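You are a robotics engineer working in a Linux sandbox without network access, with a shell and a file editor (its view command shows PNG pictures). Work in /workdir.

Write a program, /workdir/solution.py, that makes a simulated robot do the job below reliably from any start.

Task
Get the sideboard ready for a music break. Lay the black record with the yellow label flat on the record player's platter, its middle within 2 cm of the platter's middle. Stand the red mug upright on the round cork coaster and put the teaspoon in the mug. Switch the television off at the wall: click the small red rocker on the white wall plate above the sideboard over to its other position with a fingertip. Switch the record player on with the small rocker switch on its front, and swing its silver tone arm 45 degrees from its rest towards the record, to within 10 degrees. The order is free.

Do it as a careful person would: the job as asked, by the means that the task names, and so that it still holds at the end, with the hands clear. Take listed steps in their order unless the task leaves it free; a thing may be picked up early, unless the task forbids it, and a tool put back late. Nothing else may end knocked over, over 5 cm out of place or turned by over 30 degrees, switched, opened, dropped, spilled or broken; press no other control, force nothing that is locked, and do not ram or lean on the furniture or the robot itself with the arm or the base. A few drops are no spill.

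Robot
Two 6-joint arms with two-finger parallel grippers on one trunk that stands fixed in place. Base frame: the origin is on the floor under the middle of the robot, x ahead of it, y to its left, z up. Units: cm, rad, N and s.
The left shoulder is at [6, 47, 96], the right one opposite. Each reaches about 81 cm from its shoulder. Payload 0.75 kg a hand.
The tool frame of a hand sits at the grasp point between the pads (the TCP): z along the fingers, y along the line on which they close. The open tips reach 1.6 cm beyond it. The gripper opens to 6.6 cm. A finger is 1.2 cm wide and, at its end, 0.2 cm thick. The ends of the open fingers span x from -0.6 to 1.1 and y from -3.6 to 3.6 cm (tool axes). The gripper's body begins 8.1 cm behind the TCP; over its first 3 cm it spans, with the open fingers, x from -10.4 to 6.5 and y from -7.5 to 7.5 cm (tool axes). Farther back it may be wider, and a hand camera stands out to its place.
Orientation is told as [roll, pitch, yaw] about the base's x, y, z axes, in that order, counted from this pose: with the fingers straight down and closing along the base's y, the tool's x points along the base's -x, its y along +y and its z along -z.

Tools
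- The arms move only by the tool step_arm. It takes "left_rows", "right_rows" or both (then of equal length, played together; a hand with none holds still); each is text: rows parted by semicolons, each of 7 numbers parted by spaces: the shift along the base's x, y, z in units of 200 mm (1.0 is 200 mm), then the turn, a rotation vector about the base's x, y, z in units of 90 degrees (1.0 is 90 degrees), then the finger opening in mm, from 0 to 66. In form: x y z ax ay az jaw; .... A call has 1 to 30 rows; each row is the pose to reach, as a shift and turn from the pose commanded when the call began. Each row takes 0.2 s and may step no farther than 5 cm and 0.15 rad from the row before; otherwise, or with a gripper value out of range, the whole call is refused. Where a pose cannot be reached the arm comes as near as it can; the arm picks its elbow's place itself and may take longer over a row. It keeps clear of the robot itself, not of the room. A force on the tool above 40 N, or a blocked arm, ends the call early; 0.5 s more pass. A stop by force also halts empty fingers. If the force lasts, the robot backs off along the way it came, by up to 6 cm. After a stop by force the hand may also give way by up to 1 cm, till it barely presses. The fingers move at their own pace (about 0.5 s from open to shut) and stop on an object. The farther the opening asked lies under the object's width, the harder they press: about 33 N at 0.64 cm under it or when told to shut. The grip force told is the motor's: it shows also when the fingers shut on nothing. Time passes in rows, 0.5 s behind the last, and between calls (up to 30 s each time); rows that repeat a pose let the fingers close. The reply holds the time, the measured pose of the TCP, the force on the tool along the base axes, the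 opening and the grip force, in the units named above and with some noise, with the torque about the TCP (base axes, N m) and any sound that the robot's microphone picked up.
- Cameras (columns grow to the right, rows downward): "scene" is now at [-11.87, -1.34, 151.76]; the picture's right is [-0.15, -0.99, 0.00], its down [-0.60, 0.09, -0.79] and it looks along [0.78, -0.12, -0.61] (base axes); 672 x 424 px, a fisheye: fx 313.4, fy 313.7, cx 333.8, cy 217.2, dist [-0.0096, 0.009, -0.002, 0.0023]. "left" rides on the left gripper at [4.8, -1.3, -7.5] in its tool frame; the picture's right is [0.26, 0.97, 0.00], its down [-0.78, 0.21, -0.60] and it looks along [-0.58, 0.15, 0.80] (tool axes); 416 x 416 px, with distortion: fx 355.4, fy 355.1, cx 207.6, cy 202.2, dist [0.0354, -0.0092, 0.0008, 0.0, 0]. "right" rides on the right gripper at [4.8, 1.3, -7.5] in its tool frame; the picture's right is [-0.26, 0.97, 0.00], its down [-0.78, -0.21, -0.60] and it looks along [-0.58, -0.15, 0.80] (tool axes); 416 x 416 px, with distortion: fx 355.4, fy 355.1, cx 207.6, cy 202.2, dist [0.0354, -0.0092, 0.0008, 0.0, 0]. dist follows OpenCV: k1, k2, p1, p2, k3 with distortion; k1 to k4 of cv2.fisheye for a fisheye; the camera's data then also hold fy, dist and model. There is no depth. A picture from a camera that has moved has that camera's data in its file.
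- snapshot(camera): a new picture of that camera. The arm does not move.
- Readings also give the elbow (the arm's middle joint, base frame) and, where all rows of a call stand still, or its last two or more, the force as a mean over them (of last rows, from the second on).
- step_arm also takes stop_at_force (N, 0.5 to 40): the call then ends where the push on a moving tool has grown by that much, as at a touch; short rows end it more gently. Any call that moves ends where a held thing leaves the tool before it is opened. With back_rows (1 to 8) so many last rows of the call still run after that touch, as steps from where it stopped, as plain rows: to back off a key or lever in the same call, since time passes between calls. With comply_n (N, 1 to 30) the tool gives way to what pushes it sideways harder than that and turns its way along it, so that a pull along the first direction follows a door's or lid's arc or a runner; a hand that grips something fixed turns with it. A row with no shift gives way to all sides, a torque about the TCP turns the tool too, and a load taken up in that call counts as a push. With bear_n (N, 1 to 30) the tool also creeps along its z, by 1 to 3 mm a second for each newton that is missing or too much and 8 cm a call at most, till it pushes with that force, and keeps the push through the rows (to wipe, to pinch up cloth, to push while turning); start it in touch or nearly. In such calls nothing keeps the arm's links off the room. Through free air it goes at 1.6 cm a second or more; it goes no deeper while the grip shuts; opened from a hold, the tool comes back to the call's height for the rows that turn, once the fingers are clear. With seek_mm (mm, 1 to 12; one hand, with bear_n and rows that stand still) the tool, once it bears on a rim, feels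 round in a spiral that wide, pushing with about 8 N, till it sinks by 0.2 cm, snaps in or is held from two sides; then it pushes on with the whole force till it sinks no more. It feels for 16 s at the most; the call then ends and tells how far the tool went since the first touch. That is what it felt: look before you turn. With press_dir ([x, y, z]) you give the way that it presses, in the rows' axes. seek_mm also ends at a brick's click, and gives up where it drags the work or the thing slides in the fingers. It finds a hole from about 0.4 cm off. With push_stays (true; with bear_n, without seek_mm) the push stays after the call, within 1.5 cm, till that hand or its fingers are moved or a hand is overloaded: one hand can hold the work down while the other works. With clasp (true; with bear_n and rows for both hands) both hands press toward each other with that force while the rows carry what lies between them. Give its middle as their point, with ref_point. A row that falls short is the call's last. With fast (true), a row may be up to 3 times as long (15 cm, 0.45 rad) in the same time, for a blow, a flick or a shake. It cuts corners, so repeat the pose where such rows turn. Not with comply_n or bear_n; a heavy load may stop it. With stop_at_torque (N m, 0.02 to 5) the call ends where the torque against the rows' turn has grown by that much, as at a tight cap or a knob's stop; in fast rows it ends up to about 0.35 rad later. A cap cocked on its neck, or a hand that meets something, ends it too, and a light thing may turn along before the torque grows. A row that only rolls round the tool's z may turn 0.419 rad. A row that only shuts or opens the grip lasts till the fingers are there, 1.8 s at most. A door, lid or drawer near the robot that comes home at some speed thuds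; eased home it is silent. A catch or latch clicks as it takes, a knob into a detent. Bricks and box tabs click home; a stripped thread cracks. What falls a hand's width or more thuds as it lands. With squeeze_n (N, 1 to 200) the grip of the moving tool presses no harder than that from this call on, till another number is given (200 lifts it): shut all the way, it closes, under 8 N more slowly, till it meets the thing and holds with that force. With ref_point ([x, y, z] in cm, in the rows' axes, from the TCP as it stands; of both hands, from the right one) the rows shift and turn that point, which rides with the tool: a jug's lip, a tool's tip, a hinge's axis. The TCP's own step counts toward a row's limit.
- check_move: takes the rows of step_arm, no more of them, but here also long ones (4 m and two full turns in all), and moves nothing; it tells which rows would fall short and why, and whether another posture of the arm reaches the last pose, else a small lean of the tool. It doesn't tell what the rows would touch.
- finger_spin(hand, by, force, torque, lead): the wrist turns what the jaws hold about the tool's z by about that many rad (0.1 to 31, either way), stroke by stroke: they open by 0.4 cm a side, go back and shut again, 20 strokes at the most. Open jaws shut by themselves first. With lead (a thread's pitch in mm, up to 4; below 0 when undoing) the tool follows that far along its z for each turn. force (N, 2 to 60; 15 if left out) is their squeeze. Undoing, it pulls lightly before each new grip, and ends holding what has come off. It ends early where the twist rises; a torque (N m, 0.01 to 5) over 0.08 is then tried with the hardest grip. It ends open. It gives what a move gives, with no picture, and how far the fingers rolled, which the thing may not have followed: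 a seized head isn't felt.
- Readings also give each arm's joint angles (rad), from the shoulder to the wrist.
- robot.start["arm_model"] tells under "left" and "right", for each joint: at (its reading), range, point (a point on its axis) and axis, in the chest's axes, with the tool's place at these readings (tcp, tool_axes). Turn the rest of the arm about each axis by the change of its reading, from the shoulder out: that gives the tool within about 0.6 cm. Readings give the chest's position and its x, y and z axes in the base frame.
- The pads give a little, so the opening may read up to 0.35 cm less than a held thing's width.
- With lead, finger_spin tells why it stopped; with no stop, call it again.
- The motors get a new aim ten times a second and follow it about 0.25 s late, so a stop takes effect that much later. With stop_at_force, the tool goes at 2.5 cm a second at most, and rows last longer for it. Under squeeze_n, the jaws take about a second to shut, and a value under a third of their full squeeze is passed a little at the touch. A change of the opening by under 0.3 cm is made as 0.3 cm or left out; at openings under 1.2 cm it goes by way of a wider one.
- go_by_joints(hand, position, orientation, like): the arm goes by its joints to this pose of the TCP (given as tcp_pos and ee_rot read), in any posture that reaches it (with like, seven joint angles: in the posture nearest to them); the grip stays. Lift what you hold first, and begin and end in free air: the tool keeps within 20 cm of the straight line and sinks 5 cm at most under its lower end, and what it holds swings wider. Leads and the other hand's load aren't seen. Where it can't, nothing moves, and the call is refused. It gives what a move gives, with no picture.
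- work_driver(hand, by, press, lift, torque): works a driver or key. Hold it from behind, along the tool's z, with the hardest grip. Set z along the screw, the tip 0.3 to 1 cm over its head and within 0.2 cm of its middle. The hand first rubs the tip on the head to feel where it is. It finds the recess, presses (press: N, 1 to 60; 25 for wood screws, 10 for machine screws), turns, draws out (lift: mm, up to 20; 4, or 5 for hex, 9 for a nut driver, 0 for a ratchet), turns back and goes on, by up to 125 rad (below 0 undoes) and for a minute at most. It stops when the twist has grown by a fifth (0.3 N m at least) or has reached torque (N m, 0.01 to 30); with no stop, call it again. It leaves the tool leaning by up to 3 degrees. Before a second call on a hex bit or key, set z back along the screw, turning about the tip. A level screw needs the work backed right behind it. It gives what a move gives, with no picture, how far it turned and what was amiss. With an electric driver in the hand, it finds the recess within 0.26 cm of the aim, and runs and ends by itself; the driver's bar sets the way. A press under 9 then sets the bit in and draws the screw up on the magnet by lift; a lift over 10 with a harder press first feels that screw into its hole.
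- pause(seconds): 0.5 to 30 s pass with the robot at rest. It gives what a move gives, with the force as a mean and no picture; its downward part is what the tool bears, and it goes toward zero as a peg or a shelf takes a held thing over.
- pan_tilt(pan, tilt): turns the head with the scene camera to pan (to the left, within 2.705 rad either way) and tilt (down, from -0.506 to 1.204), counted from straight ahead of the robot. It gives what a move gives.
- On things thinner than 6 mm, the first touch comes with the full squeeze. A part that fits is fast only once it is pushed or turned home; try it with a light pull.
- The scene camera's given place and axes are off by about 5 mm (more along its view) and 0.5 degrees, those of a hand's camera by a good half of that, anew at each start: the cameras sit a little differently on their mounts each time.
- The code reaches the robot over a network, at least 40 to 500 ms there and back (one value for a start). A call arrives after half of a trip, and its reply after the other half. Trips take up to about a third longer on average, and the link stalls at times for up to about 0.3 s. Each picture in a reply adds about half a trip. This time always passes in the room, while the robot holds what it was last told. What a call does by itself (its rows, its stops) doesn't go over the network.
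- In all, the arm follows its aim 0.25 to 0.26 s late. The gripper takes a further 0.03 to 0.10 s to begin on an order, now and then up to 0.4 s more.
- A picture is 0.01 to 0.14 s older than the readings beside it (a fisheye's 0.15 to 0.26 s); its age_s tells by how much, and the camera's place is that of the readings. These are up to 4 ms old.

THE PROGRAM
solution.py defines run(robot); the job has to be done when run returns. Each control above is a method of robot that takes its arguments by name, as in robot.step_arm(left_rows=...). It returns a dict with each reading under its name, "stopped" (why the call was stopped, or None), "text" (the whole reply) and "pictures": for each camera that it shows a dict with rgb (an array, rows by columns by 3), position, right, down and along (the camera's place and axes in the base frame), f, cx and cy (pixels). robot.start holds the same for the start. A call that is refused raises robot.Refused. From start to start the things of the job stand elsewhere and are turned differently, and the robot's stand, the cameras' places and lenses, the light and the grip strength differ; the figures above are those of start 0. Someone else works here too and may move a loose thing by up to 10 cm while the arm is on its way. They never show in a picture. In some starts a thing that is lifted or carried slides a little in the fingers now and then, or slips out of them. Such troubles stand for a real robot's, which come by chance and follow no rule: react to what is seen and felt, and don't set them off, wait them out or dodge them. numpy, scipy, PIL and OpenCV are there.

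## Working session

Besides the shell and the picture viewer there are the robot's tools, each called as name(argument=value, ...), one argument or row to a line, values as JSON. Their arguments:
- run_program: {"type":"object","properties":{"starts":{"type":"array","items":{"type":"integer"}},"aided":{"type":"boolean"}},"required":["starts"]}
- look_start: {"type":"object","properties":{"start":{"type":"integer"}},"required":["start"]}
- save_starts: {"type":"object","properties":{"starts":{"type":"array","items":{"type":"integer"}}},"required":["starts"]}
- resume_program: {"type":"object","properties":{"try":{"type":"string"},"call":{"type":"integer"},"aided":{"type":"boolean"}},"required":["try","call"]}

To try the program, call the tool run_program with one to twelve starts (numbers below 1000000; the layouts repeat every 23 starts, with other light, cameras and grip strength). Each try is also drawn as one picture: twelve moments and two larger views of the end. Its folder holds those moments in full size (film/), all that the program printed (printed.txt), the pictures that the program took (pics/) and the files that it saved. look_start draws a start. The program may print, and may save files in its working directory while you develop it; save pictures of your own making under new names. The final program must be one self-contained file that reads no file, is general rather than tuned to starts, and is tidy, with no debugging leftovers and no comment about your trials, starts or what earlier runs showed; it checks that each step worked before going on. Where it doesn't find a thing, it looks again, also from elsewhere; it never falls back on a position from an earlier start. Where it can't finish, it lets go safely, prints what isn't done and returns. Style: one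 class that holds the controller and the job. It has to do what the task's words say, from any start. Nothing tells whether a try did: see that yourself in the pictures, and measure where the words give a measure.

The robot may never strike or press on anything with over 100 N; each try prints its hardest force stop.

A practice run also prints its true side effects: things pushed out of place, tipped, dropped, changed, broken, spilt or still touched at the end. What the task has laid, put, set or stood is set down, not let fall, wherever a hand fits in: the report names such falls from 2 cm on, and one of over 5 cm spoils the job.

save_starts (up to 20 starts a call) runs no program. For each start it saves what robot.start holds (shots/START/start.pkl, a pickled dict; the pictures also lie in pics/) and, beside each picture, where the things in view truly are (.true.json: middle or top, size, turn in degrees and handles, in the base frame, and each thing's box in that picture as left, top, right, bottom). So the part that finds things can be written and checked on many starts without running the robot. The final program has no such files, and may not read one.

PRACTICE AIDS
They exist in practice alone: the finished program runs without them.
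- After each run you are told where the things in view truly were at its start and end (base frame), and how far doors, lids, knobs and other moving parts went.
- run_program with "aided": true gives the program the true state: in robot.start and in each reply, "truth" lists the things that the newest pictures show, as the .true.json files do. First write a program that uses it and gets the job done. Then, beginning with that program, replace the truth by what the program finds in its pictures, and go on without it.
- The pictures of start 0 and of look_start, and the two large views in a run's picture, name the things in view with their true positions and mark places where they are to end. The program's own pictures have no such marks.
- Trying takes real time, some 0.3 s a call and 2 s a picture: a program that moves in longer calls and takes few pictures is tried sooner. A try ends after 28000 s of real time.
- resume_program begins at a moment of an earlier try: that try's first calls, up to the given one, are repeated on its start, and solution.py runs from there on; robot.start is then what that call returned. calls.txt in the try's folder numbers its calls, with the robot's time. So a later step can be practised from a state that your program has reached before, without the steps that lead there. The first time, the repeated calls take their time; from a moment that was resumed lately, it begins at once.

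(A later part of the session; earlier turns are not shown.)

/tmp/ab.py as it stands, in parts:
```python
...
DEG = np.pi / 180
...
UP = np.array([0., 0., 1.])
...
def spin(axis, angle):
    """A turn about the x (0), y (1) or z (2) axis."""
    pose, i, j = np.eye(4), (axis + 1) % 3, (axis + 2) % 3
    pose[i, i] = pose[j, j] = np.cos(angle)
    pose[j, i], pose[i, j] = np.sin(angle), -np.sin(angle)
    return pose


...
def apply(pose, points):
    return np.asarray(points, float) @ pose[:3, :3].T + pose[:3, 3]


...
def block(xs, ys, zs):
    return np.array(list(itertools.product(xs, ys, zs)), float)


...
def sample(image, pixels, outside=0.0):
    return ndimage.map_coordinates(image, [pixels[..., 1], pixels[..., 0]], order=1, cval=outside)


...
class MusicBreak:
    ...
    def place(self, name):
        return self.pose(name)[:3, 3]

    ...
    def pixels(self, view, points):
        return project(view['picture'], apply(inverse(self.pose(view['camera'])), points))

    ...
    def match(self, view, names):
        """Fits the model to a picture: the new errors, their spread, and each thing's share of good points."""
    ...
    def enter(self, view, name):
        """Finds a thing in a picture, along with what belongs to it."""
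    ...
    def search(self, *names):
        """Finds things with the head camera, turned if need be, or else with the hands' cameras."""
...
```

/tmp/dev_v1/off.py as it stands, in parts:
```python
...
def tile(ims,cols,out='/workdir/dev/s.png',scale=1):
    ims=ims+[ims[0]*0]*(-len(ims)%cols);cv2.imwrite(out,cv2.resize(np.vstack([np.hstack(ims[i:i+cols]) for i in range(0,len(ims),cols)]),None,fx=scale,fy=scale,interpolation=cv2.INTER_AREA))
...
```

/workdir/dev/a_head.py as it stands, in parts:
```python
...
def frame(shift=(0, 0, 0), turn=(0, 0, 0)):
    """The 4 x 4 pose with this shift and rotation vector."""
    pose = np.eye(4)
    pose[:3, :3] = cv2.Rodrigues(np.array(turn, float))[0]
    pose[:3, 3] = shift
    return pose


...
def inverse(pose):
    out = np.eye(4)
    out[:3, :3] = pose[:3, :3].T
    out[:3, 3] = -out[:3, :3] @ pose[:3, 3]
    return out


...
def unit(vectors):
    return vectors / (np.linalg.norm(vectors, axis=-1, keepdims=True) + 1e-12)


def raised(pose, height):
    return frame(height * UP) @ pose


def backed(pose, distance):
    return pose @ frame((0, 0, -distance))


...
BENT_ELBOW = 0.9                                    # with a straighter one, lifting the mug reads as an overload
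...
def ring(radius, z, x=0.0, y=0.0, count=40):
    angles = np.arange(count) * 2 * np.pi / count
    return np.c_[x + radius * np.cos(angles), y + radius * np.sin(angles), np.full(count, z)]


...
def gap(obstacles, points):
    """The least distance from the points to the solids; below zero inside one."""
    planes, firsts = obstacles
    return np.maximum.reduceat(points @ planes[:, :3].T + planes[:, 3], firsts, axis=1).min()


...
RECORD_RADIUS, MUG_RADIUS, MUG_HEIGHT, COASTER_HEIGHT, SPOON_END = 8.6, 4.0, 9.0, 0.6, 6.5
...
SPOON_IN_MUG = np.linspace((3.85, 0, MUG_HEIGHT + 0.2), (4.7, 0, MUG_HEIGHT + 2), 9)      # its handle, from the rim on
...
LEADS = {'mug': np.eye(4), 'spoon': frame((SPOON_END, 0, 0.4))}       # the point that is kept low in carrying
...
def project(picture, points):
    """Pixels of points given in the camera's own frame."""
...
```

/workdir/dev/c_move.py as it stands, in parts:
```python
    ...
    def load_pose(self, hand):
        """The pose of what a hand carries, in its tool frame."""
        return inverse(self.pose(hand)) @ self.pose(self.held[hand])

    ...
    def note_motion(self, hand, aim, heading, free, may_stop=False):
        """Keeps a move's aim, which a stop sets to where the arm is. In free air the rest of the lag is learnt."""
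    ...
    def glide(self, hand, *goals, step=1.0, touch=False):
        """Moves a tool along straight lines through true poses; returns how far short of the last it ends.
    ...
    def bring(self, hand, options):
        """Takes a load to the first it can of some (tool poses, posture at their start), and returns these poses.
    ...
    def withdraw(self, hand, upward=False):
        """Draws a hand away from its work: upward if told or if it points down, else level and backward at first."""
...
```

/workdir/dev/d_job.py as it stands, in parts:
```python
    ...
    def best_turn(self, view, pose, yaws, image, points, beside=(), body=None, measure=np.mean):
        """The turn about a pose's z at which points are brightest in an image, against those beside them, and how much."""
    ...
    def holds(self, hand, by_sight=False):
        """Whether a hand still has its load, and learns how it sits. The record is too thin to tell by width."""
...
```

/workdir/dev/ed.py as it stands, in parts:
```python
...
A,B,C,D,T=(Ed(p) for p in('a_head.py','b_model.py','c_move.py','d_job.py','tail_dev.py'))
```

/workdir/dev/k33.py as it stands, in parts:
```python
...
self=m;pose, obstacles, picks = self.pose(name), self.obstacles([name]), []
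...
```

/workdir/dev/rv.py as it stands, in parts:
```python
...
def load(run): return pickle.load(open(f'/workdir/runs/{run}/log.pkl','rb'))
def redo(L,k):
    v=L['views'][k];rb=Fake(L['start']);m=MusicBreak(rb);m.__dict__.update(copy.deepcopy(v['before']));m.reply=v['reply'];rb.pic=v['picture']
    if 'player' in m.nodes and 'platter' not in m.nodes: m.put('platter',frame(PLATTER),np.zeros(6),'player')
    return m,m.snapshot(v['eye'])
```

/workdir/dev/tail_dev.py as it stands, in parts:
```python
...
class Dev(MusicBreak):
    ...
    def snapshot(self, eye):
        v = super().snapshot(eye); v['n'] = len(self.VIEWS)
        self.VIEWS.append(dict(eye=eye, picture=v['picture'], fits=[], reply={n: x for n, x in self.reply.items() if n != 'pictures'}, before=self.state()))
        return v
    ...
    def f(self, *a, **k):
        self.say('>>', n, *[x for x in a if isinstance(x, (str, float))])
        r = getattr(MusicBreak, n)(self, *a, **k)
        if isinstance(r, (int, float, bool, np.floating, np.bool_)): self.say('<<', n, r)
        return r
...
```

```bash
cd /workdir/dev; export OMP_NUM_THREADS=1 OPENBLAS_NUM_THREADS=1; nproc; cat rv.py; cat s1.py; cat vw.py; time python3 s2.py; ls ../runs | tail -15
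```

```text
1
"replays a logged view: m,view=redo(L,k)"
from off import *
import copy
def load(run): return pickle.load(open(f'/workdir/runs/{run}/log.pkl','rb'))
def redo(L,k):
    v=L['views'][k];rb=Fake(L['start']);m=MusicBreak(rb);m.__dict__.update(copy.deepcopy(v['before']));m.reply=v['reply'];rb.pic=v['picture']
    if 'player' in m.nodes and 'platter' not in m.nodes: m.put('platter',frame(PLATTER),np.zeros(6),'player')
    return m,m.snapshot(v['eye'])
"collects the views of the held spoon (after the lift, before the insertion) with the true pose"
from rv import *
import re,os
out=[]
for run in sorted(os.path.basename(p) for a in sys.argv[1:] for p in glob.glob(f'/workdir/runs/{a}*')):
    L=load(run);call=0;stage=None
    for l in open(f'/workdir/runs/{run}/trace.txt'):
        g=re.match(r'\[\d+\]\s+(\d+) (step|go_b|pan_)',l)
        if g: call=int(g[1])
        g=re.search(r'>> (pick|set_down) (\w+)',l)
        if g: stage=g[1] if g[2]=='spoon' else None;hold=False
        if '>> holds' in l: hold=True
        g=re.search(r"view (\d+) (right|left) (\{.*\})",l)
        if g and stage and hold:
            T=[t for t in L['log'][call-1][2].get('truth',[]) if t['name']=='teaspoon']
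            k=int(g[1]);v=L['views'][k]
            out.append(dict(run=run,k=k,stage=stage,share=eval(g[3]).get('spoon',-1),T=T[0] if T else None,L=dict(start=L['start'],views={k:v})));stage=None
pickle.dump(out,open('held.pkl','wb'));print(len(out))
ims=[]
for d in sorted([d for d in out if d['stage']=='set_down'],key=lambda d:d['share'])[:20]:
    m,v=redo(d['L'],d['k']);im=np.ascontiguousarray(v['picture']['rgb'][...,::-1]).copy();p=m.pose('spoon')
    for piece in SHAPES['spoon']:
        pts,_=outline(piece['corners'],apply(inverse(p),m.place(v['camera'])),.02)
        for q in m.pixels(v,apply(p,pts)): cv2.circle(im,tuple(np.int32(q)),1,(0,255,0),-1)
    cv2.putText(im,f"{d['run'][:3]}/{d['run'][-3:]} {d['share']:.2f} m{np.arctan2(-p[2,0],p[2,2])/DEG:.0f} t{d['T']['tilt'] if d['T'] else '?'}",(4,22),0,.75,(0,255,255),2);ims.append(cv2.resize(im,None,fx=.66,fy=.66,interpolation=cv2.INTER_AREA))
tile(ims,5)
"vw.py run cols scale views..: draws the last fit of each logged view"
from off import *
L=pickle.load(open(f'/workdir/runs/{sys.argv[1]}/log.pkl','rb'));ims=[]
for k in map(int,sys.argv[4:]):
    v=L['views'][k];w={'picture':v['picture']}
    if v['fits']: w['fit']=v['fits'][-1]['fit']
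    im=draw(w,float(sys.argv[3]));cv2.putText(im,str(k),(4,18),0,.6,(0,255,255),2);ims.append(im)
H=max(i.shape[0] for i in ims);W=max(i.shape[1] for i in ims)
tile([np.pad(i,((0,H-i.shape[0]),(0,W-i.shape[1]),(0,0))) for i in ims],int(sys.argv[2]))
016 201 x+1 true swing -1 best [-0.2   4.   -0.15] 0.54 near 0.54 far 0.47 [-0.6 16.   0.2]
016 201 x+1 true swing -0 best [-0.2   4.   -0.15] 0.52 near 0.52 far 0.47 [-0.6 16.   0.2]
016 201 x+1 true swing +0 best [-0.6   8.   -0.15] 0.55 near 0.54 far 0.49 [  0.3 -16.   -0.2]
016 201 x+1 true swing -1 best [-0.2   2.   -0.15] 0.55 near 0.55 far 0.46 [-0.6 16.   0.2]
016 201 x+1 true swing -0 best [-0.2   2.   -0.15] 0.54 near 0.54 far 0.46 [  0.4 -16.   -0.2]
016 201 x+1 true swing -1 best [-0.3   4.   -0.15] 0.58 near 0.58 far 0.47 [  0.5 -16.    0. ]
016 207 x+1 true swing -1 best [-0.4  12.   -0.15] 0.59 near 0.57 far 0.58 [-0.6 16.  -0.2]
016 209 x-1 true swing +1 best [ 0.1   0.   -0.15] 0.87 near 0.87 far 0.66 [ 1.1  2.  -0.2]
016 209 x+1 true swing -1 best [ 0.1 -4.   0. ] 0.48 near 0.48 far 0.44 [  0.3 -16.    0.2]
016 210 x-1 true swing -2 best [-0.1   0.   -0.15] 0.73 near 0.73 far 0.61 [-0.6 16.   0.2]
017 118 x-1 true swing +1 best [-0.1   4.    0.15] 0.71 near 0.71 far 0.66 [ 2.9 16.   0. ]
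017 202 x-1 true swing -2 best [0.1 0.  0. ] 0.83 near 0.83 far 0.74 [-0.5 20.   0. ]
017 212 x-1 true swing -2 best [-0.1   0.    0.15] 0.71 near 0.71 far 0.61 [-0.4 16.   0. ]
017 213 x-1 true swing -1 best [ 0.1   6.   -0.15] 0.81 near 0.81 far 0.66 [ 1.5  8.  -0.2]
017 214 x-1 true swing -2 best [ 0.1   0.   -0.15] 0.85 near 0.85 far 0.68 [ 1.3  4.  -0.2]
017 215 x-1 true swing -3 best [-0.    0.   -0.15] 0.72 near 0.72 far 0.61 [ 1.2  6.  -0.2]
017 216 x-1 true swing +3 best [ 0.1   4.   -0.15] 0.80 near 0.80 far 0.68 [ 1.4  6.  -0.2]
017 217 x+1 true swing -1 best [-0.3   6.   -0.15] 0.54 near 0.54 far 0.48 [  0.3 -16.   -0.2]
017 218 x+1 true swing +0 best [-0.3   4.   -0.15] 0.53 near 0.53 far 0.49 [-0.6 16.   0. ]
017 219 x+1 true swing +4 best [ 0.1  -6.   -0.15] 0.58 near 0.58 far 0.52 [  0.5 -16.    0. ]
017 220 x+1 true swing -0 best [-0.1  -2.   -0.15] 0.48 near 0.48 far 0.41 [-0.6 16.  -0.2]
017 232 x-1 true swing +2 best [-0.2  14.   -0.15] 0.75 near 0.74 far 0.74 [-0.3 16.  -0.2]
017 232 x+1 true swing -0 best [-0.3   2.   -0.15] 0.51 near 0.51 far 0.43 [ 1.1 -6.  -0.2]
018 217 x+1 true swing -1 best [-0.1   2.   -0.15] 0.51 near 0.51 far 0.48 [-0.6 16.  -0.2]
018 221 x-1 true swing -1 best [-0.1   2.    0.15] 0.67 near 0.67 far 0.62 [-0.2 16.  -0.2]
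018 222 x-1 true swing -2 best [-0.3   2.    0.15] 0.82 near 0.82 far 0.72 [-0.6 16.  -0.2]
018 223 x-1 true swing +29 best [ 2.    6.   -0.15] 0.67 near 0.53 far 0.67 [ 2.   6.  -0.2]
018 224 x+1 true swing -1 best [  0.1  -14.    -0.15] 0.44 near 0.43 far 0.44 [  0.1 -16.   -0.2]
018 226 x-1 true swing -1 best [-0.    0.   -0.15] 0.77 near 0.77 far 0.62 [1.5 4.  0.2]
018 227 x+1 true swing -1 best [-0.4  10.   -0.15] 0.57 near 0.55 far 0.56 [-0.5 16.   0. ]
018 228 x+1 true swing -1 best [-0.2   8.   -0.15] 0.55 near 0.53 far 0.53 [-0.4 18.   0. ]
018 229 x+1 true swing -2 best [-0.3   2.   -0.15] 0.57 near 0.57 far 0.48 [  0.5 -16.    0.2]
018 230 x+1 true swing -2 best [-0.6  12.   -0.15] 0.56 near 0.55 far 0.54 [-0.6 16.  -0.2]
018 231 x-1 true swing +0 best [-0.1   0.   -0.15] 0.73 near 0.73 far 0.59 [  0.2 -16.   -0.2]
018 234 x-1 true swing -1 best [-0.2  0.   0. ] 0.70 near 0.70 far 0.59 [-0.4 18.  -0.2]
017_start219
017_start220
017_start232
018_start217
018_start221
018_start222
018_start223
018_start224
018_start226
018_start227
018_start228
018_start229
018_start230
018_start231
018_start234
real	0m55.038s
user	0m54.048s
sys	0m0.301s
```

```bash
cd /workdir/dev; cat tr.sh; awk '/>> pick spoon/{f=1} f{print} /spoon_shows|>> put_spoon_in/{if(f&&c++>0)exit}' ../runs/018_start223/trace.txt | cut -c1-170 | head -50; python3 - <<'E'
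import re,glob
for p in sorted(glob.glob('/workdir/runs/01[678]*/trace.txt')):
    s=open(p).read()
    for g in re.finditer(r'>> pick spoon(.*?)>> (put_spoon_in|pick|inspect)',s,re.S):
        w=re.findall(r'jaw ([\d.]+)',g[1]);w=[x for x in w if float(x)<2]
        print(p[14:26],' '.join(w))
E
```

```text
# tr.sh run from to : trace between robot times, without the plain moves unless $4
awk -v a=$2 -v b=$3 '{t=substr($1,2)+0} t>=a&&t<=b' /workdir/runs/$1/trace.txt | sed 's/np.float64//g; s/  */ /g' | grep -v "${4:-^$}" | grep -v '{} z2 0 NONE' | cut -c1-170
[150] >> pick spoon right
[158]   65 go_b r [ 47.25 -32.16  75.36] jaw 6.6 F [3.5, 0.6, 4.7] 
[158] view 34 right {'spoon': 0.76} z2 2 ok
[159]   66 step r [ 47.16 -32.19  75.42] jaw 3.2 F [3.9, 1.6, 3.4] 
[160]   67 step r [ 47.   -31.19  72.15] jaw 3.2 F [-10.6, -4.7, 6.5] 
[160]    glide err [-0.06  0.14  0.08] rot 0.6
[160] >> in_sight right spoon
[160] view 35 right {'spoon': 0.79} z2 1 ok
[160] << in_sight True
[162]   68 step r [ 47.09 -31.19  70.93] jaw 3.12 F [-15.3, -4.9, 15.0] 
[162]    glide err [0.04 0.16 0.36] rot 0.4
[163]   69 step r [ 47.11 -31.19  70.93] jaw 3.09 F [-10.1, -3.7, 9.9] 
[163]    glide err [ 0.02  0.   -0.  ] rot 0.0
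[164]   70 step r [ 47.24 -31.13  70.92] jaw 1.08 F [-7.3, -2.3, 6.5] 
[165]   71 step r [ 47.1  -31.36  73.24] jaw 1.08 F [12.4, 5.0, -9.8] 
[165]    glide err [ 0.05 -0.01 -0.33] rot 0.6
[165] >> holds right
[165] >> in_sight right spoon
[165] view 36 right {'spoon': 0.95} z2 1 ok
[165] << in_sight True
[165] << holds True
[165] >> set_down spoon mug right
[173]   72 step r [ 51.28 -21.6   88.67] jaw 1.08 F [14.0, 12.6, -4.5] 
[176]   73 step r [ 49.85 -18.78  93.04] jaw 1.11 F [11.5, 13.6, -5.0] 
[176]    glide err [0.04 0.09 0.37] rot 0.9
[176]   74 step r [ 49.61 -19.05  92.47] jaw 1.11 F [-0.9, -2.4, 3.1] 
[176]    glide err [-0.2  -0.18 -0.2 ] rot 0.8
[176] >> holds right
[176] >> in_sight right spoon
[176] view 37 right {'spoon': 0.17} z2 6 NONE
[176] << in_sight False
[176] >> in_sight scene spoon
[176] view 38 scene {'player': 1.0, 'player rocker': 1.0, 'wall rocker': 1.0, 'record': 0.75} z2 0 ok
[176] << in_sight False
[176] << holds True
[176] view 39 scene {'player': 1.0, 'player rocker': 1.0, 'wall rocker': 1.0, 'record': 0.75} z2 0 ok
[182]   75 step r [ 56.91 -17.09  86.26] jaw 1.11 F [2.0, 3.3, 4.8] 
[182]    glide err [ 0.12 -0.13  0.08] rot 0.7
[185]   76 step r [ 56.9  -17.11  81.25] jaw 1.11 F [-11.7, -11.8, 6.7] 
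[185]    glide err [ 0.11 -0.16  0.08] rot 0.4
[186]   77 step r [ 56.9  -17.    81.16] jaw 2.61 F [-5.8, -6.0, 4.8] 
[189]   78 step r [ 51.83 -14.61  86.48] jaw 2.61 F [12.5, 13.4, -8.2] 
[189]    glide err [ 0.09 -0.07  0.08] rot 0.3
[190]   79 step r [ 51.65 -14.71  86.42] jaw 6.6 F [6.0, 6.5, -8.4] 
[190] >> put_spoon_in
[190] >> inspect mug
[192]   80 go_b r [ 49.43 -16.5   96.77] jaw 6.6 F [12.0, 13.5, -0.7] 
[192] view 40 right {} z2 0 NONE
[192] view 40 right {'mug': 0.75} z2 6 ok
[192] find 40 mug True score 0.33 [ 56.07 -16.41  69.6 ] 0
016_start201 1.08 1.08 1.08
016_start201 1.08 1.08 1.08 1.08
016_start201 1.92 1.08 1.08 1.08
016_start201 1.08 1.08 1.08
016_start201 1.08 1.08 1.08
016_start201 1.08 1.08 1.08 1.08 1.08 1.08 1.08 1.08 1.08
016_start207 1.09 1.09 1.09 1.09 1.09 1.09 1.09 1.09
016_start209 1.09 1.09 1.09 1.09 1.09 1.09 1.09
016_start209 1.09 1.09 1.09 1.09 1.09 1.09 1.09
016_start210 
016_start210 1.09 1.09 1.09 1.09 1.09 1.09 1.09 1.09 1.09
017_start118 1.09 1.09 1.09 1.09 1.09 1.09 1.09 1.09 1.09
017_start202 1.08 1.08 1.08 1.08 1.08 1.08 1.08 1.08
017_start212 1.08 1.08 1.08 1.08 1.08 1.08 1.09
017_start213 1.08 1.08 1.08 1.08 1.08 1.08 1.08
017_start214 1.08 1.08 1.08 1.08 1.08 1.08
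017_start215 1.12 1.12 1.12 1.12 1.12 1.12
017_start216 1.09 1.09 1.09 1.09 1.09 1.09 1.09
017_start217 1.08 1.08 1.08 1.08 1.08 1.08 1.08
017_start218 1.08 1.08 1.08 1.08 1.08 1.08
017_start219 1.1 1.1 1.1 1.1 1.1 1.1 1.1
017_start220 0.0 0.0
017_start220 1.11 1.11 1.11 1.11 1.11 1.11 1.11 1.11 1.11
017_start232 1.08 1.08 1.08 1.08 1.08 1.08
017_start232 1.08 1.08 1.08 1.08 1.08 1.08 1.08 1.08 1.08
018_start217 1.08 1.08 1.08 1.08 1.08 1.08 1.08
018_start221 1.08 1.08 1.08 1.08 1.08 1.08 1.08
018_start222 1.07 1.07 1.07 1.07 1.07 1.07 1.07 1.07 1.07
018_start223 1.08 1.08 1.08 1.11 1.11 1.11 1.11
018_start224 1.08 1.08 1.08 1.08 1.08 1.08 1.08 1.08 1.08
018_start226 1.09 1.09 1.08 1.08 1.08 1.08 1.08 1.08 1.08 1.08
018_start227 1.08 1.08 1.08 1.08 1.08 1.08 1.08
018_start228 1.07 1.07 1.07 1.07 1.07 1.07 1.07
018_start229 1.09 1.09 1.09 1.09 1.09 1.09 1.09
018_start230 1.08 1.08 1.08 1.08 1.08 1.08 1.08 1.08
018_start231 1.08 1.08 1.08 1.08 1.08 1.08 1.08
018_start234 1.08 1.08 1.08 1.08 1.08 1.08
```

```bash
cd /workdir/dev; export OMP_NUM_THREADS=1 OPENBLAS_NUM_THREADS=1; cat > s5.py <<'E'
"collects the views in which spoon_shows was asked"
from rv import *
import re,os
out=[]
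for run in sorted(os.path.basename(p) for a in sys.argv[1:] for p in glob.glob(f'/workdir/runs/{a}*')):
    L=load(run);call=0
    for l in open(f'/workdir/runs/{run}/trace.txt'):
        g=re.match(r'\[\d+\]\s+(\d+) (step|go_b|pan_)',l)
        if g: call=int(g[1])
        g=re.search(r'turn (\d+) grey (\S+) (\S+)',l)
        if g:
            k=int(g[1]);v=L['views'][k];T={t['name']:t for t in L['log'][call-1][2].get('truth',[])}
            out.append(dict(run=run,k=k,yaw=float(g[2]),c=float(g[3]),T=T,L=dict(start=L['start'],views={k:v})))
pickle.dump(out,open('shows.pkl','wb'));print(len(out))
for d in out: print(d['run'][:3],d['run'][-3:],d['k'],d['yaw'],d['c'],end=' | ')
E
python3 s5.py 016 017 018; cat > s6.py <<'E'
from rv import *
D=pickle.load(open('shows.pkl','rb'));ims=[]
sel=[d for d in D if d['run'].endswith('223')]+[d for d in D if d['c']>.5 and not d['run'].endswith('223')][::3]
for d in sel[:24]:
    m,v=redo(d['L'],d['k']);m.enter(v,'mug');c=m.pixels(v,m.place('mug')+UP*7)
    im=cv2.getRectSubPix(np.ascontiguousarray(v['picture']['rgb'][...,::-1]),(230,230),tuple(map(float,c)))
    cv2.putText(im,f"{d['run'][-3:]}/{d['k']} {d['c']}",(4,18),0,.55,(0,255,255),2);ims.append(im)
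tile(ims,6)
E
python3 s6.py
```

```text
77
016 201 29 354.0 0.12 | 016 201 34 0.0 0.0 | 016 201 39 300.0 0.0 | 016 201 44 354.0 0.02 | 016 201 49 354.0 0.13 | 016 201 54 198.0 0.0 | 016 201 61 350.0 0.48 | 016 201 67 352.0 0.44 | 016 207 30 0.0 0.0 | 016 207 36 326.0 0.5 | 016 207 42 326.0 0.5 | 016 209 34 0.0 0.0 | 016 209 41 0.0 0.0 | 016 209 47 268.0 0.5 | 016 209 56 268.0 0.5 | 016 210 23 212.0 0.01 | 016 210 26 180.0 0.08 | 016 210 32 200.0 0.02 | 016 210 51 98.0 0.5 | 016 210 57 100.0 0.5 | 017 118 29 246.0 0.5 | 017 118 35 250.0 0.5 | 017 202 47 130.0 0.49 | 017 202 53 126.0 0.5 | 017 212 31 144.0 0.5 | 017 212 37 148.0 0.5 | 017 213 33 20.0 0.5 | 017 213 39 16.0 0.5 | 017 214 29 36.0 0.5 | 017 214 35 40.0 0.49 | 017 215 34 82.0 0.5 | 017 215 40 84.0 0.38 | 017 216 31 142.0 0.5 | 017 216 37 138.0 0.5 | 017 217 37 72.0 0.5 | 017 217 43 68.0 0.5 | 017 218 39 44.0 0.5 | 017 218 50 48.0 0.5 | 017 219 31 150.0 0.5 | 017 219 39 154.0 0.5 | 017 220 28 240.0 0.03 | 017 220 29 42.0 0.0 | 017 220 36 146.0 0.5 | 017 220 42 148.0 0.5 | 017 232 44 262.0 0.5 | 017 232 50 262.0 0.5 | 018 217 32 86.0 1.0 | 018 217 38 82.0 1.0 | 018 221 34 74.0 1.0 | 018 221 40 72.0 1.0 | 018 222 34 240.0 1.0 | 018 222 40 236.0 1.0 | 018 223 40 164.0 0.01 | 018 223 41 22.0 0.0 | 018 223 56 188.0 0.01 | 018 223 57 168.0 0.03 | 018 223 74 28.0 0.99 | 018 223 80 166.0 0.0 | 018 223 81 32.0 0.0 | 018 223 100 186.0 0.03 | 018 223 101 30.0 0.94 | 018 224 35 148.0 1.0 | 018 224 41 146.0 1.0 | 018 226 34 124.0 0.99 | 018 226 40 124.0 1.0 | 018 227 34 302.0 1.0 | 018 227 40 298.0 1.0 | 018 228 46 38.0 0.93 | 018 228 52 34.0 0.99 | 018 229 36 252.0 1.0 | 018 229 42 256.0 1.0 | 018 230 41 316.0 1.0 | 018 230 47 318.0 1.0 | 018 231 43 120.0 1.0 | 018 231 49 114.0 1.0 | 018 234 85 72.0 1.0 | 018 234 91 72.0 0.67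 | 
```

View /workdir/dev/s.png

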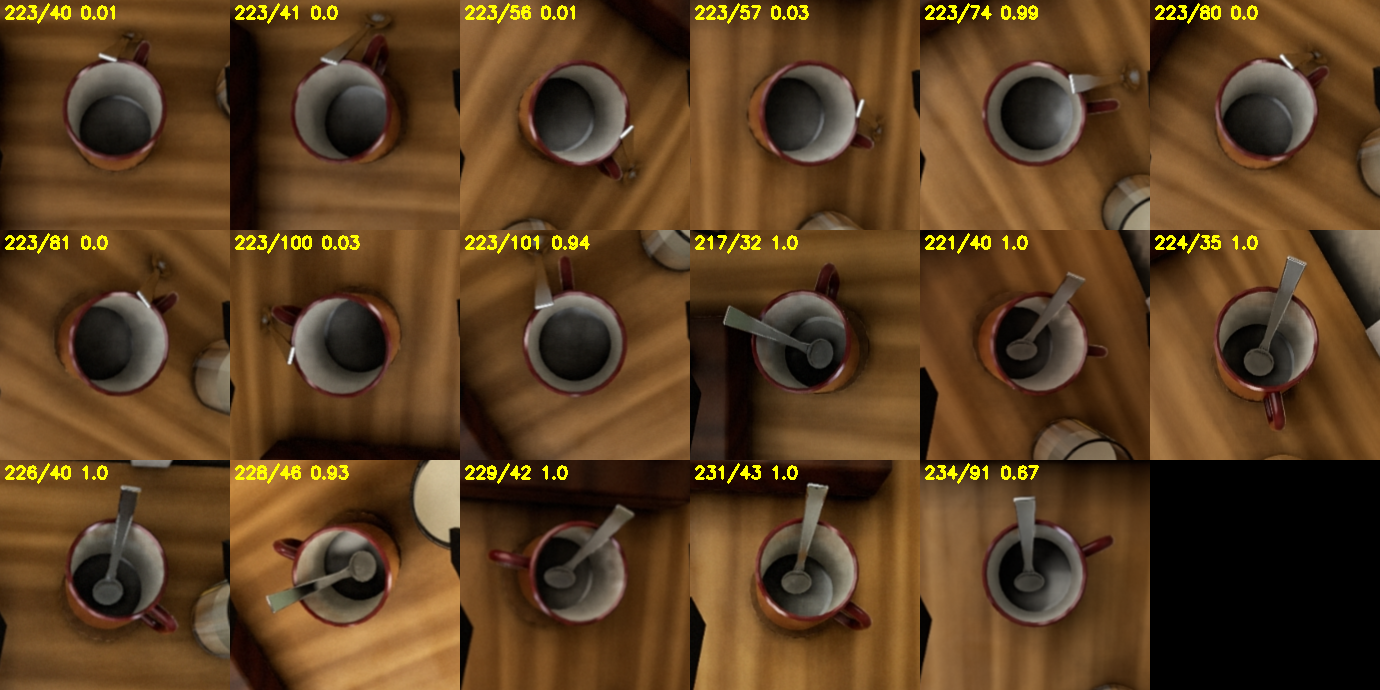

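```bash
cd /workdir/dev; export OMP_NUM_THREADS=1 OPENBLAS_NUM_THREADS=1; cat > s7.py <<'E'
from rv import *
D=pickle.load(open('shows.pkl','rb'));res=[]
for d in D:
    m,v=redo(d['L'],d['k'])
    if not m.enter(v,'mug'): continue
    g=np.log(cv2.GaussianBlur(v['rgb'].mean(-1),(0,0),1.0)+25)
    pose=m.pose('mug')@spin(2,d['yaw']*DEG)
    stem=np.linspace((1,0,3.5),(3,0,7.6),9)[:,None]+block([0],np.linspace(-1.4,1.4,15),[0])
    a=sample(g,m.pixels(v,apply(pose,stem)))
    r=np.median(abs(np.diff(a,2,axis=1)).max(1));r1=np.median(abs(np.diff(a,1,axis=1)).max(1))
    pos=d['c']>.3 and not d['run'].endswith('223')
    res.append((pos,r,r1,d['run'][-3:],d['k']))
for pos in(1,0):
    print(pos,' '.join('%.3f/%.3f(%s)'%(r[1],r[2],r[3]) for r in sorted(res,key=lambda r:r[1]) if r[0]==pos))
E
python3 s7.py
```

```text
1 0.101/0.161(118) 0.142/0.175(118) 0.150/0.191(213) 0.160/0.124(202) 0.167/0.263(214) 0.175/0.151(216) 0.185/0.181(202) 0.213/0.326(213) 0.251/0.282(201) 0.266/0.340(219) 0.273/0.402(229) 0.285/0.374(201) 0.288/0.388(229) 0.294/0.264(214) 0.298/0.468(226) 0.308/0.383(227) 0.311/0.198(219) 0.313/0.360(232) 0.314/0.385(232) 0.325/0.352(209) 0.328/0.265(226) 0.328/0.380(209) 0.335/0.503(220) 0.338/0.400(227) 0.338/0.479(222) 0.338/0.530(210) 0.340/0.373(224) 0.357/0.519(231) 0.357/0.534(218) 0.361/0.428(221) 0.364/0.481(221) 0.365/0.447(230) 0.366/0.513(230) 0.369/0.552(220) 0.372/0.470(207) 0.379/0.273(216) 0.383/0.479(224) 0.384/0.387(217) 0.392/0.562(217) 0.392/0.511(222) 0.406/0.417(231) 0.409/0.410(217) 0.415/0.517(215) 0.420/0.543(217) 0.430/0.623(218) 0.430/0.570(207) 0.439/0.613(228) 0.442/0.603(234) 0.455/0.622(234) 0.464/0.631(212) 0.487/0.595(228) 0.489/0.570(212) 0.515/0.644(210) 0.571/0.641(215)
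0 0.028/0.056(201) 0.028/0.066(201) 0.031/0.046(201) 0.034/0.111(223) 0.037/0.078(201) 0.038/0.048(220) 0.038/0.070(201) 0.039/0.105(223) 0.039/0.056(207) 0.040/0.067(210) 0.041/0.064(223) 0.045/0.051(201) 0.045/0.056(223) 0.049/0.045(223) 0.050/0.060(223) 0.051/0.076(223) 0.051/0.065(209) 0.051/0.048(223) 0.057/0.083(210) 0.058/0.071(209) 0.059/0.046(223) 0.069/0.082(220) 0.232/0.322(210)
```

```bash
cd /workdir/dev; for r in 217 228 231; do echo == $r; grep -B7 -A12 '!!.*stopped' ../runs/018_start$r/trace.txt | sed 's/  */ /g' | grep -v 'view\|in_sight' | cut -c1-200 | head -24; done
```

```text
== 217
== 228
[129] >> holds right
[129] << holds True
[132] 53 step r [ 55.98 -15.61 79.51] jaw 0.55 F [6.0, 2.9, 0.1] stopped in row 4 (right hand): the force on the tool passed its limit at 40 N (the readings are from after the stop); the commanded pos
[132] !! RuntimeError('the right arm was stopped in row 4 (right hand): the force on the tool passed its limit at 40 N (the readings are from after the stop); the commanded pose is now the measured on
[132] >> holds right
[132] << holds True
[134] 54 step r [ 54.66 -15.93 78.26] jaw 0.52 F [-28.7, -16.1, -0.4] stopped in row 3 (right hand): the force on the tool passed its limit at 40 N (the readings are from after the stop); the commande
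[134] >> holds right
[134] << holds True
[138] 55 go_b r [ 42.82 -23.57 85.65] jaw 0.52 F [18.0, 9.9, -7.8] 
== 231
[106] << holds True
[106] >> set_down mug coaster right
[114] 51 step r [ 58.45 -19.35 79.39] jaw 0.36 F [-32.2, -16.3, -0.8] 
[114] glide err [-0.05 -0.18 -0.46] rot 0.1
[115] 52 step r [ 58.68 -19.15 80.19] jaw 0.36 F [-30.6, -15.5, -1.2] 
[115] glide err [0.18 0.03 0.33] rot 0.3
[116] 53 step r [ 58.3 -19.38 79.39] jaw 0.36 F [13.4, 7.3, 0.0] stopped in row 1 (right hand): the force on the tool passed its limit at 40 N (the readings are from after the stop); the commanded pos
[116] !! RuntimeError('the right arm was stopped in row 1 (right hand): the force on the tool passed its limit at 40 N (the readings are from after the stop); the commanded pose is now the measured on
[116] >> holds right
[116] << holds True
[123] 54 step r [ 47.17 -30.53 79.35] jaw 0.36 F [9.9, 4.1, -11.6] 
[123] glide err [-0.14 0.09 -0.67] rot 0.9
[124] 55 step r [ 47.01 -30.77 79.65] jaw 0.36 F [-0.7, -0.5, -13.0] 
[124] glide err [-0.3 -0.15 -0.38] rot 0.8
[125] 56 step r [ 47.14 -30.63 79.85] jaw 0.36 F [-1.7, -2.5, -11.6] 
[125] glide err [-0.17 -0.01 -0.18] rot 0.6
[127] 57 step r [ 46.62 -31.24 76.47] jaw 0.36 F [3.2, 1.5, 10.8] 
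```

```bash
cd /workdir/dev; mkdir -p old7; cp a_head.py b_model.py c_move.py d_job.py tail_dev.py old7/; cat > e41.py <<'E'
from ed import *
# 1. no sight needed after the lift
D("        if not self.holds(hand, by_sight=True):","        if not self.holds(hand):")
D("    def holds(self, hand, by_sight=False):","    def holds(self, hand):")
D("or not (by_sight or name == 'record')","or name != 'record'")
# 2. stretched elbow
D("""            if rated:
                room = min(gap(around, apply(pose, load)) for pose in poses) if len(load) else 1
                score = rated[0] + liking - 0.12 * np.linalg.norm(rated[1][0] - near) + min(room, 1)
                ways += [(score, poses, rated[1][0])] if room > 0.2 * margin else []
""","""            if rated:
                room = min(gap(around, apply(pose, load)) for pose in poses) if len(load) else 1
                score = rated[0] + liking - 0.12 * np.linalg.norm(rated[1][0] - near) + min(room, 1)
                score += 0.2 * min(gap(around, apply(poses[-1], body)), 4) * (name in LEADS)
                score -= 5 * max(BENT_ELBOW - rated[1][-1][2], 0) * (name == 'mug')
                ways += [(score, poses, rated[1][0])] if room > 0.2 * margin else []
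""")
C("""    def glide(self, hand, *goals, step=1.0, touch=False):
        \"\"\"Moves a tool along straight lines through true poses; returns how far short of the last it ends.

        With touch it may end against something.
        \"\"\"""","""    def glide(self, hand, *goals, step=1.0, touch=False, retries=2):
        \"\"\"Moves a tool along straight lines through true poses; returns how far short of the last it ends.

        With touch it may end against something. It goes on after a stop near the end that friction accounts for.
        \"\"\"""")
C("""        self.note_motion(hand, aim, heading, free=not touch)
        return np.linalg.norm(self.place(hand) - goals[-1][:3, 3])
""","""        short = np.linalg.norm(self.place(hand) - goals[-1][:3, 3])
        friction = (self.held[hand] == 'mug' and self.joints[hand][2] < BENT_ELBOW
                    and 'passed its limit' in (self.reply['stopped'] or '') and short < 4 and retries > 0)
        self.note_motion(hand, aim, heading, free=not touch, may_stop=friction)
        if friction and short > 0.5:
            return self.glide(hand, goals[-1], step=step, touch=touch, retries=retries - 1)
        return short
""")
A("with a straighter one, lifting the mug reads as an overload","with a straighter one, friction under the mug reads as an overload")
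# 3. spoon
D("        self.withdraw(hand, upward=name == 'mug')\n\n    def release","        self.withdraw(hand, upward=name in LEADS)\n\n    def release")
D("                self.withdraw(hand, upward=name == 'mug')","                self.withdraw(hand, upward=name in LEADS)")
D("""        slid = held @ inverse(self.load_pose(hand))
""","""        slid = held @ inverse(self.load_pose(hand))
        if name == 'spoon':                     # only the place of its bowl matters
            slid = frame(((held - self.load_pose(hand)) @ LEADS[name])[:3, 3])
""")
# 4. slide
D("""        stroke = self.bring(hand, [way[1:] for way in ways[:12]])
        if not self.holds(hand):
            raise RuntimeError(f'the {name} has left the fingers')
""","""        stroke = self.bring(hand, [way[1:] for way in ways[:12]])
        if name == 'spoon' and self.spoon_has_slid(hand):
            raise RuntimeError('the spoon has slid in the fingers')
        if not self.holds(hand):
            raise RuntimeError(f'the {name} has left the fingers')
""")
D("""    def set_down(self, name, support, hand):""","""    def spoon_has_slid(self, hand):
        \"\"\"Whether the held spoon's edges fit a picture clearly better when it is slid or swung in the fingers.\"\"\"
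        view, held = self.snapshot(hand), self.load_pose(hand)
        to_camera = inverse(self.pose(view['camera'])) @ self.pose(hand)
        down, right = np.gradient(log_brightness(view['rgb'], 2))

        def fit(slide, swing, aside):
            pose = to_camera @ frame(1.2 * UP) @ spin(1, swing * DEG) @ frame(-1.2 * UP) @ held @ frame((slide, 0, aside))
            edges = [project(view['picture'], apply(pose, edge)) for edge in SPOON_EDGES]
            pixels, along = np.vstack(edges), unit(np.vstack([np.gradient(edge, axis=0) for edge in edges]))
            across = sample(right, pixels) * along[:, 1] - sample(down, pixels) * along[:, 0]
            return np.minimum(abs(across) / 0.06, 1).mean()

        seats = block(np.arange(-0.6, 3, 0.1), np.arange(-39, 40, 3), (-0.15, 0, 0.15))
        fits = np.array([fit(*seat) for seat in seats])
        return fits.max() - fits[(abs(seats) < (0.45, 7, 1)).all(1)].max() > 0.06

    def set_down(self, name, support, hand):""")
A("""TONE_GOAL = 45""","""STEM_IN_MUG = np.linspace((1, 0, 3.5), (3, 0, 7.6), 9)
SPOON_EDGES = [*[np.linspace((-6.3, 0.64 * side, 0.25), (2.6, 0.28 * side, 0.25), 24) for side in (1, -1)],
               np.linspace((-SPOON_END, -0.5, 0.25), (-SPOON_END, 0.5, 0.25), 14),
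               ring(1, 0.6, count=16) * (1.85, 1.25, 1) + (4.7, 0, 0)]
TONE_GOAL = 45""")
A("""def colour_classes(rgb):""","""def log_brightness(rgb, blur):
    return np.log(cv2.GaussianBlur(rgb.mean(-1), (0, 0), blur) + 25)


def colour_classes(rgb):""")
A("""            yield -abs(tilt) - 0.6 * inward, [raised(backed(grip, 4), 1), raised(grip, 1.5), grip]""",
"""            yield -abs(tilt) - 0.6 * inward + 0.4 * (grip[0, 0] < 0), [     # best with the camera over the handle
                raised(backed(grip, 4), 1), raised(grip, 1.5), grip]""")
# 5. inside, not outside
D("""        \"\"\"Measures the mug from above, and tells whether a grey handle stands out over its rim.\"\"\"""",
"""        \"\"\"Measures the mug from above, and tells whether a grey handle stands out over its rim and leads into it.\"\"\"""")
D("""        _, clearness = self.best_turn(view, self.pose('mug'), np.arange(0, 360, 2), grey, SPOON_IN_MUG,
                                      [SPOON_IN_MUG + (0, side, 0) for side in (-1.25, 1.25)],
                                      measure=lambda contrasts: np.percentile(contrasts, 25))
        return clearness > 0.5
""","""        yaw, clearness = self.best_turn(view, self.pose('mug'), np.arange(0, 360, 2), grey, SPOON_IN_MUG,
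                                        [SPOON_IN_MUG + (0, side, 0) for side in (-1.25, 1.25)],
                                        measure=lambda contrasts: np.percentile(contrasts, 25))
        cuts = apply(self.pose('mug') @ spin(2, yaw), STEM_IN_MUG[:, None] + block([0], np.linspace(-1.4, 1.4, 15), [0]))
        edges = abs(np.diff(sample(log_brightness(view['rgb'], 1), self.pixels(view, cuts)), 2))
        return clearness > 0.5 and np.median(edges.max(1)) > 0.085
""")
T("holds in_sight","holds in_sight spoon_has_slid spoon_shows")
E
python3 e41.py && sh build.sh dev; cat > s8.py <<'E'
from rv import *
import time
D=pickle.load(open('held.pkl','rb'))
for d in D:
    if d['stage']!='set_down': continue
    v=d['L']['views'][d['k']];m,w=redo(d['L'],d['k']);t=time.time()
    r=m.spoon_has_slid(v['eye']);print(d['run'][-3:],int(r),'%.1fs'%(time.time()-t),end=' | ')
E
export OMP_NUM_THREADS=1 OPENBLAS_NUM_THREADS=1; python3 s8.py; cat k27.py; cat o4.py
```

```text
201 0 1.9s | 201 0 1.9s | 201 0 1.8s | 201 0 1.8s | 201 0 1.8s | 201 0 1.3s | 207 0 1.0s | 209 0 1.0s | 209 0 1.0s | 210 0 1.0s | 118 0 1.4s | 202 0 1.9s | 212 0 1.9s | 213 0 2.0s | 214 0 1.8s | 215 0 1.3s | 216 0 1.0s | 217 0 0.9s | 218 0 1.0s | 219 0 0.9s | 220 0 0.9s | 232 0 0.9s | 232 0 1.2s | 217 0 1.7s | 221 0 2.0s | 222 0 2.2s | 223 1 1.8s | 224 0 1.3s | 226 0 1.3s | 227 0 1.3s | 228 0 1.5s | 229 0 1.5s | 230 0 1.5s | 231 0 1.5s | 234 0 1.6s | "Monte Carlo: loose things moved by up to 10 cm"
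import sys;S=sys.argv[1:];sys.argv=sys.argv[:1]
from o4 import *
def one(a):
    s,n,seed=a;rng=np.random.default_rng(seed);m=world(s);m.put('record',m.pose('platter'),np.zeros(6));o=m.place('player')-[52.4,12,69]
    if n=='spoon': m.put('mug',raised(m.pose('coaster'),.6)@spin(2,rng.uniform(0,6.28)),np.zeros(6))
    p0=m.pose(n)
    for _ in range(200*(seed>0)):
        a=rng.uniform(0,6.28);p=frame(rng.uniform(4,10)*np.array([np.cos(a),np.sin(a),0]))@p0@spin(2,rng.normal()*.3);pts=hull_points(n,p)
        if gap(m.obstacles([n,'room']),pts+(0,0,.05))>1 and p[0,3]-o[0]>38.5 and p[1,3]-o[1]>-51: m.put(n,p,np.zeros(6));break
    w=m.place(n)-o;y=yaw_of(m.pose(n))/DEG
    return f"{s} {w[:2].round()} {y:.0f} {do(m,n)}"
if __name__=='__main__':
    from multiprocessing import Pool
    n,seed=S[0],int(S[1]);R=Pool(2).map(one,[(s,n,seed*(100+s)) for s in map(int,S[2:])] if S[2:] else [(s,n,seed*(100+s)) for s in range(23)],1)
    print(*[r for r in R if 'low' not in r or 'ASIDE' in r or 'HIGH' in r or S[2:]],sep='\n');print(sum('low' in r for r in R),'low of',len(R))
from off import *
st=pickle.load(open('../shots/0/start.pkl','rb'))
def world(s):
    m=MusicBreak(Fake(st));T=LAY[s];o=np.array(T['sea songs record']['centre'])-[60,-31,78.1];Z=np.zeros(6)
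    m.put('player',frame(o+[52.4,12,69]),Z);m.put('tone arm',frame(TONE_PIVOT),Z,'player');m.put('player rocker',frame(PLAYER_ROCKER),Z,'player');m.put('platter',frame(PLATTER),Z,'player')
    m.put('wall plate',frame(o+[75.5,-29.3,96.8]),Z);m.put('wall rocker',np.eye(4),Z,'wall plate');m.put('radio',frame(o+[54.4,-56,69]),Z)
    for n in('record','jar'): m.put(n,frame(o+[60,-31,78]),Z)
    t=T['red mug'];m.put('mug',frame([*t['centre'][:2],69])@spin(2,t['yaw']*DEG)@frame((-1.65,0,0)),Z)
    m.put('coaster',frame([*T['cork coaster']['centre'][:2],69]),Z);t=T['teaspoon'];m.put('spoon',frame([*t['centre'][:2],69])@spin(2,(t['yaw']+90)*DEG),Z)
    m.calibrated={'right'};return m
def desc(p): z=p[:3,2];return f"az{np.degrees(np.arctan2(z[1],z[0])):.0f} t{np.degrees(np.arccos(-z[2])):.0f}"
def do(m,n,sup=None):
    t0=time.time();sup=sup or GOES_TO[n];p=m.plan(n,sup)
    if p is None and sup!='free spot' and n!='record':
        def spots(name):
            ob=m.obstacles([name,'room']);P=apply(m.pose('player'),block(np.arange(-12,17,4),np.arange(-68,-20,4),[0]))
            return sorted([p for p in P if gap(ob,p+np.vstack([drum(4.5,.1,9),drum(2,.1,9)]))>1.5],key=lambda p:max(np.linalg.norm(p-SHOULDER[h]) for h in HANDS))
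        out=[];m.free_spots=spots;m.carry=lambda a,b:out.append(do(m,a,b)) or out[-1]
        try: m.set_aside(n,n)
        except RuntimeError: return f'NONE {len(out)}'
        return f'ASIDE {len(out)} {m.place(n).round()} {out[-1]} + {do(m,n)}'
    if p is None: return None
    h,stk,q=p;held=in_hand(n,stk[-1]);g=m.pose(n)@stk[-1];q0=m.joints_for(h,raised(g,LIFT[n]),q);ways=m.ways_to_place(h,n,sup,held,q0,.4)
    b,w=next(((b,w) for b in ways[:12] for w in [m.low_way(h,n,held,q0,b[1],.4)] if w),(ways[0],None));e=b[1][-1]
    m.put(n,m.pose('platter') if n=='record' else e@held,np.zeros(6))
    return f"{n[:3]} {h[0]} {desc(g)}>{desc(e)} {b[0]:.1f} q{q0[2]:.1f},{b[2][2]:.1f}"+(" short %.1f"%np.linalg.norm((e@held-m.pose(sup))[:2,3]) if n=="record" else " low" if w else " HIGH")+" %.0fs"%(time.time()-t0)
class Stop(Exception): pass
def strokes(m):
    out=[]
    def bs(options,opening,name):
        obstacles,body,rated=m.obstacles([name]),hand_points(opening),[]
        for (liking,stroke,tag),hand in itertools.product(options,HANDS):
            e=m.rate(hand,stroke,obstacles,body[body[:,2]<-1])
            if e and m.clearance(hand,e[1][0],obstacles,hand_points(WIDE))>1: rated.append((round(float(e[0]+liking),1),hand[0],tag if np.ndim(tag)==1 else desc(tag)+' x%.1f y%.1f like %.1f'%(tag[2,0],tag[2,1],liking)))
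        out.append(f'{name[:4]} {len(rated)} {sorted(rated)[-2:]}');raise Stop
    m.best_stroke=bs
    for f in (lambda:m.press_rocker('wall rocker',-1,6),lambda:m.swing_tone_arm(0),lambda:m.press_rocker('player rocker',1,6)):
        try: f()
        except Stop: pass
    return out
def one(s):
    m=world(s);o=[do(m,'record'),do(m,'mug'),do(m,'spoon')];o=o[:0] if len(sys.argv)==6 else o
    return s,*o,*(strokes(m) if len(sys.argv)==6 else ())
if __name__=='__main__':
    from multiprocessing import Pool
    for r in Pool(2).map(one,map(int,sys.argv[1:]) if sys.argv[1:] else range(23)): print(*r,sep=' | ')
```

```bash
cd /workdir/dev; export OMP_NUM_THREADS=1 OPENBLAS_NUM_THREADS=1; time python3 o4.py 2>&1 | sed 's/rec r [^|]*short/rec/'
```

```text
0 | rec 1.5 5s | mug r az-130 t34>az-0 t34 3.5 q1.9,1.0 low 5s | spo r az-12 t12>az0 t60 3.3 q2.3,1.1 low 5s
1 | rec 1.9 1s | mug r az22 t10>az75 t10 3.5 q1.9,0.9 low 4s | spo r az15 t12>az60 t60 3.6 q1.9,1.4 low 7s
2 | rec l az-40 t78>az-10 t64 0.9 q1.2,2.6 short 1.5 8s | ASIDE 1 [40.  8. 69.] mug r az-41 t46>az125 t46 2.8 q1.9,0.9 low 2s + mug l az-100 t34>az-45 t34 3.7 q1.8,0.9 low 6s | ASIDE 1 [40.  0. 69.] spo r az113 t0>az10 t0 2.7 q1.2,1.0 low 2s + spo l az10 t12>az-0 t60 3.2 q1.1,1.0 low 4s
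3 | rec 1.5 5s | mug r az128 t10>az135 t10 3.8 q2.2,1.1 low 4s | spo r az38 t0>az15 t72 3.0 q1.9,1.8 low 6s
4 | rec 1.5 6s | mug r az-112 t10>az-90 t10 3.8 q2.2,1.1 low 5s | spo r az-23 t12>az75 t60 3.6 q2.0,1.7 low 9s
5 | rec 1.5 4s | mug r az-1 t10>az45 t10 3.9 q2.2,1.2 low 4s | spo r az-8 t0>az60 t72 2.9 q2.2,1.9 low 8s
6 | rec 3.5 3s | mug r az17 t10>az60 t10 3.7 q2.0,0.9 low 4s | spo r az93 t12>az-15 t60 3.6 q1.8,1.3 low 7s
7 | rec 3.5 4s | mug r az76 t34>az60 t34 3.7 q2.1,1.1 low 5s | spo r az129 t0>az-0 t72 3.0 q1.7,1.3 low 7s
8 | rec 1.5 5s | mug r az-29 t10>az30 t10 3.9 q2.2,1.2 low 12s | spo r az-1 t0>az-15 t72 3.0 q2.1,1.6 low 8s
9 | rec 1.5 3s | mug r az-4 t10>az60 t10 3.7 q2.0,0.9 low 4s | spo r az154 t0>az-30 t72 3.0 q1.2,1.2 low 4s
10 | rec 1.5 4s | mug r az-70 t22>az-0 t22 3.0 q2.4,0.8 low 5s | spo r az-91 t12>az45 t60 3.2 q1.3,1.3 low 7s
11 | rec 1.5 5s | mug r az-109 t34>az0 t34 3.5 q2.1,0.9 low 5s | spo r az-56 t12>az-0 t60 3.4 q1.9,1.0 low 8s
12 | rec 1.5 5s | mug r az-15 t10>az30 t10 3.9 q2.2,1.1 low 4s | spo r az172 t0>az15 t72 3.0 q1.4,1.9 low 5s
13 | rec 1.5 3s | mug r az-37 t22>az-0 t22 3.0 q2.2,0.8 low 4s | spo r az-152 t0>az-0 t72 2.9 q1.4,1.3 low 3s
14 | rec 1.5 5s | mug r az84 t10>az75 t10 2.8 q2.4,0.8 low 4s | spo r az-84 t0>az-0 t72 3.0 q1.1,1.5 low 4s
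15 | rec 3.5 4s | mug r az44 t34>az60 t34 3.7 q2.3,1.1 low 3s | spo r az-61 t12>az60 t60 3.6 q1.9,1.2 low 9s
16 | rec 1.5 6s | mug r az-143 t10>az-45 t10 3.7 q2.2,1.1 low 5s | spo r az103 t12>az-15 t60 3.6 q1.7,1.4 low 6s
17 | rec 3.5 2s | mug r az-57 t34>az30 t34 3.5 q1.9,0.9 low 4s | spo r az-38 t36>az60 t48 3.3 q1.4,0.9 low 5s
18 | rec 1.5 5s | mug r az-44 t34>az15 t34 3.6 q2.1,1.0 low 4s | spo r az51 t12>az-15 t60 3.5 q2.1,1.0 low 5s
19 | rec 1.5 5s | mug r az-46 t22>az30 t22 3.7 q2.1,1.0 low 3s | spo r az104 t12>az-15 t60 3.6 q1.8,1.2 low 9s
20 | rec 3.5 2s | mug r az-31 t10>az-15 t10 3.8 q2.1,1.0 low 4s | spo r az-128 t0>az15 t72 3.1 q1.4,1.8 low 5s
21 | rec 3.5 3s | mug r az-32 t10>az75 t10 3.1 q2.1,0.8 low 4s | spo r az-47 t24>az60 t48 3.7 q1.6,1.3 low 8s
22 | rec 3.5 3s | mug r az-37 t10>az-0 t10 3.7 q2.3,1.0 low 5s | spo r az161 t0>az30 t72 3.0 q1.4,1.7 low 5s
real	3m5.262s
user	5m36.699s
sys	0m23.320s
```

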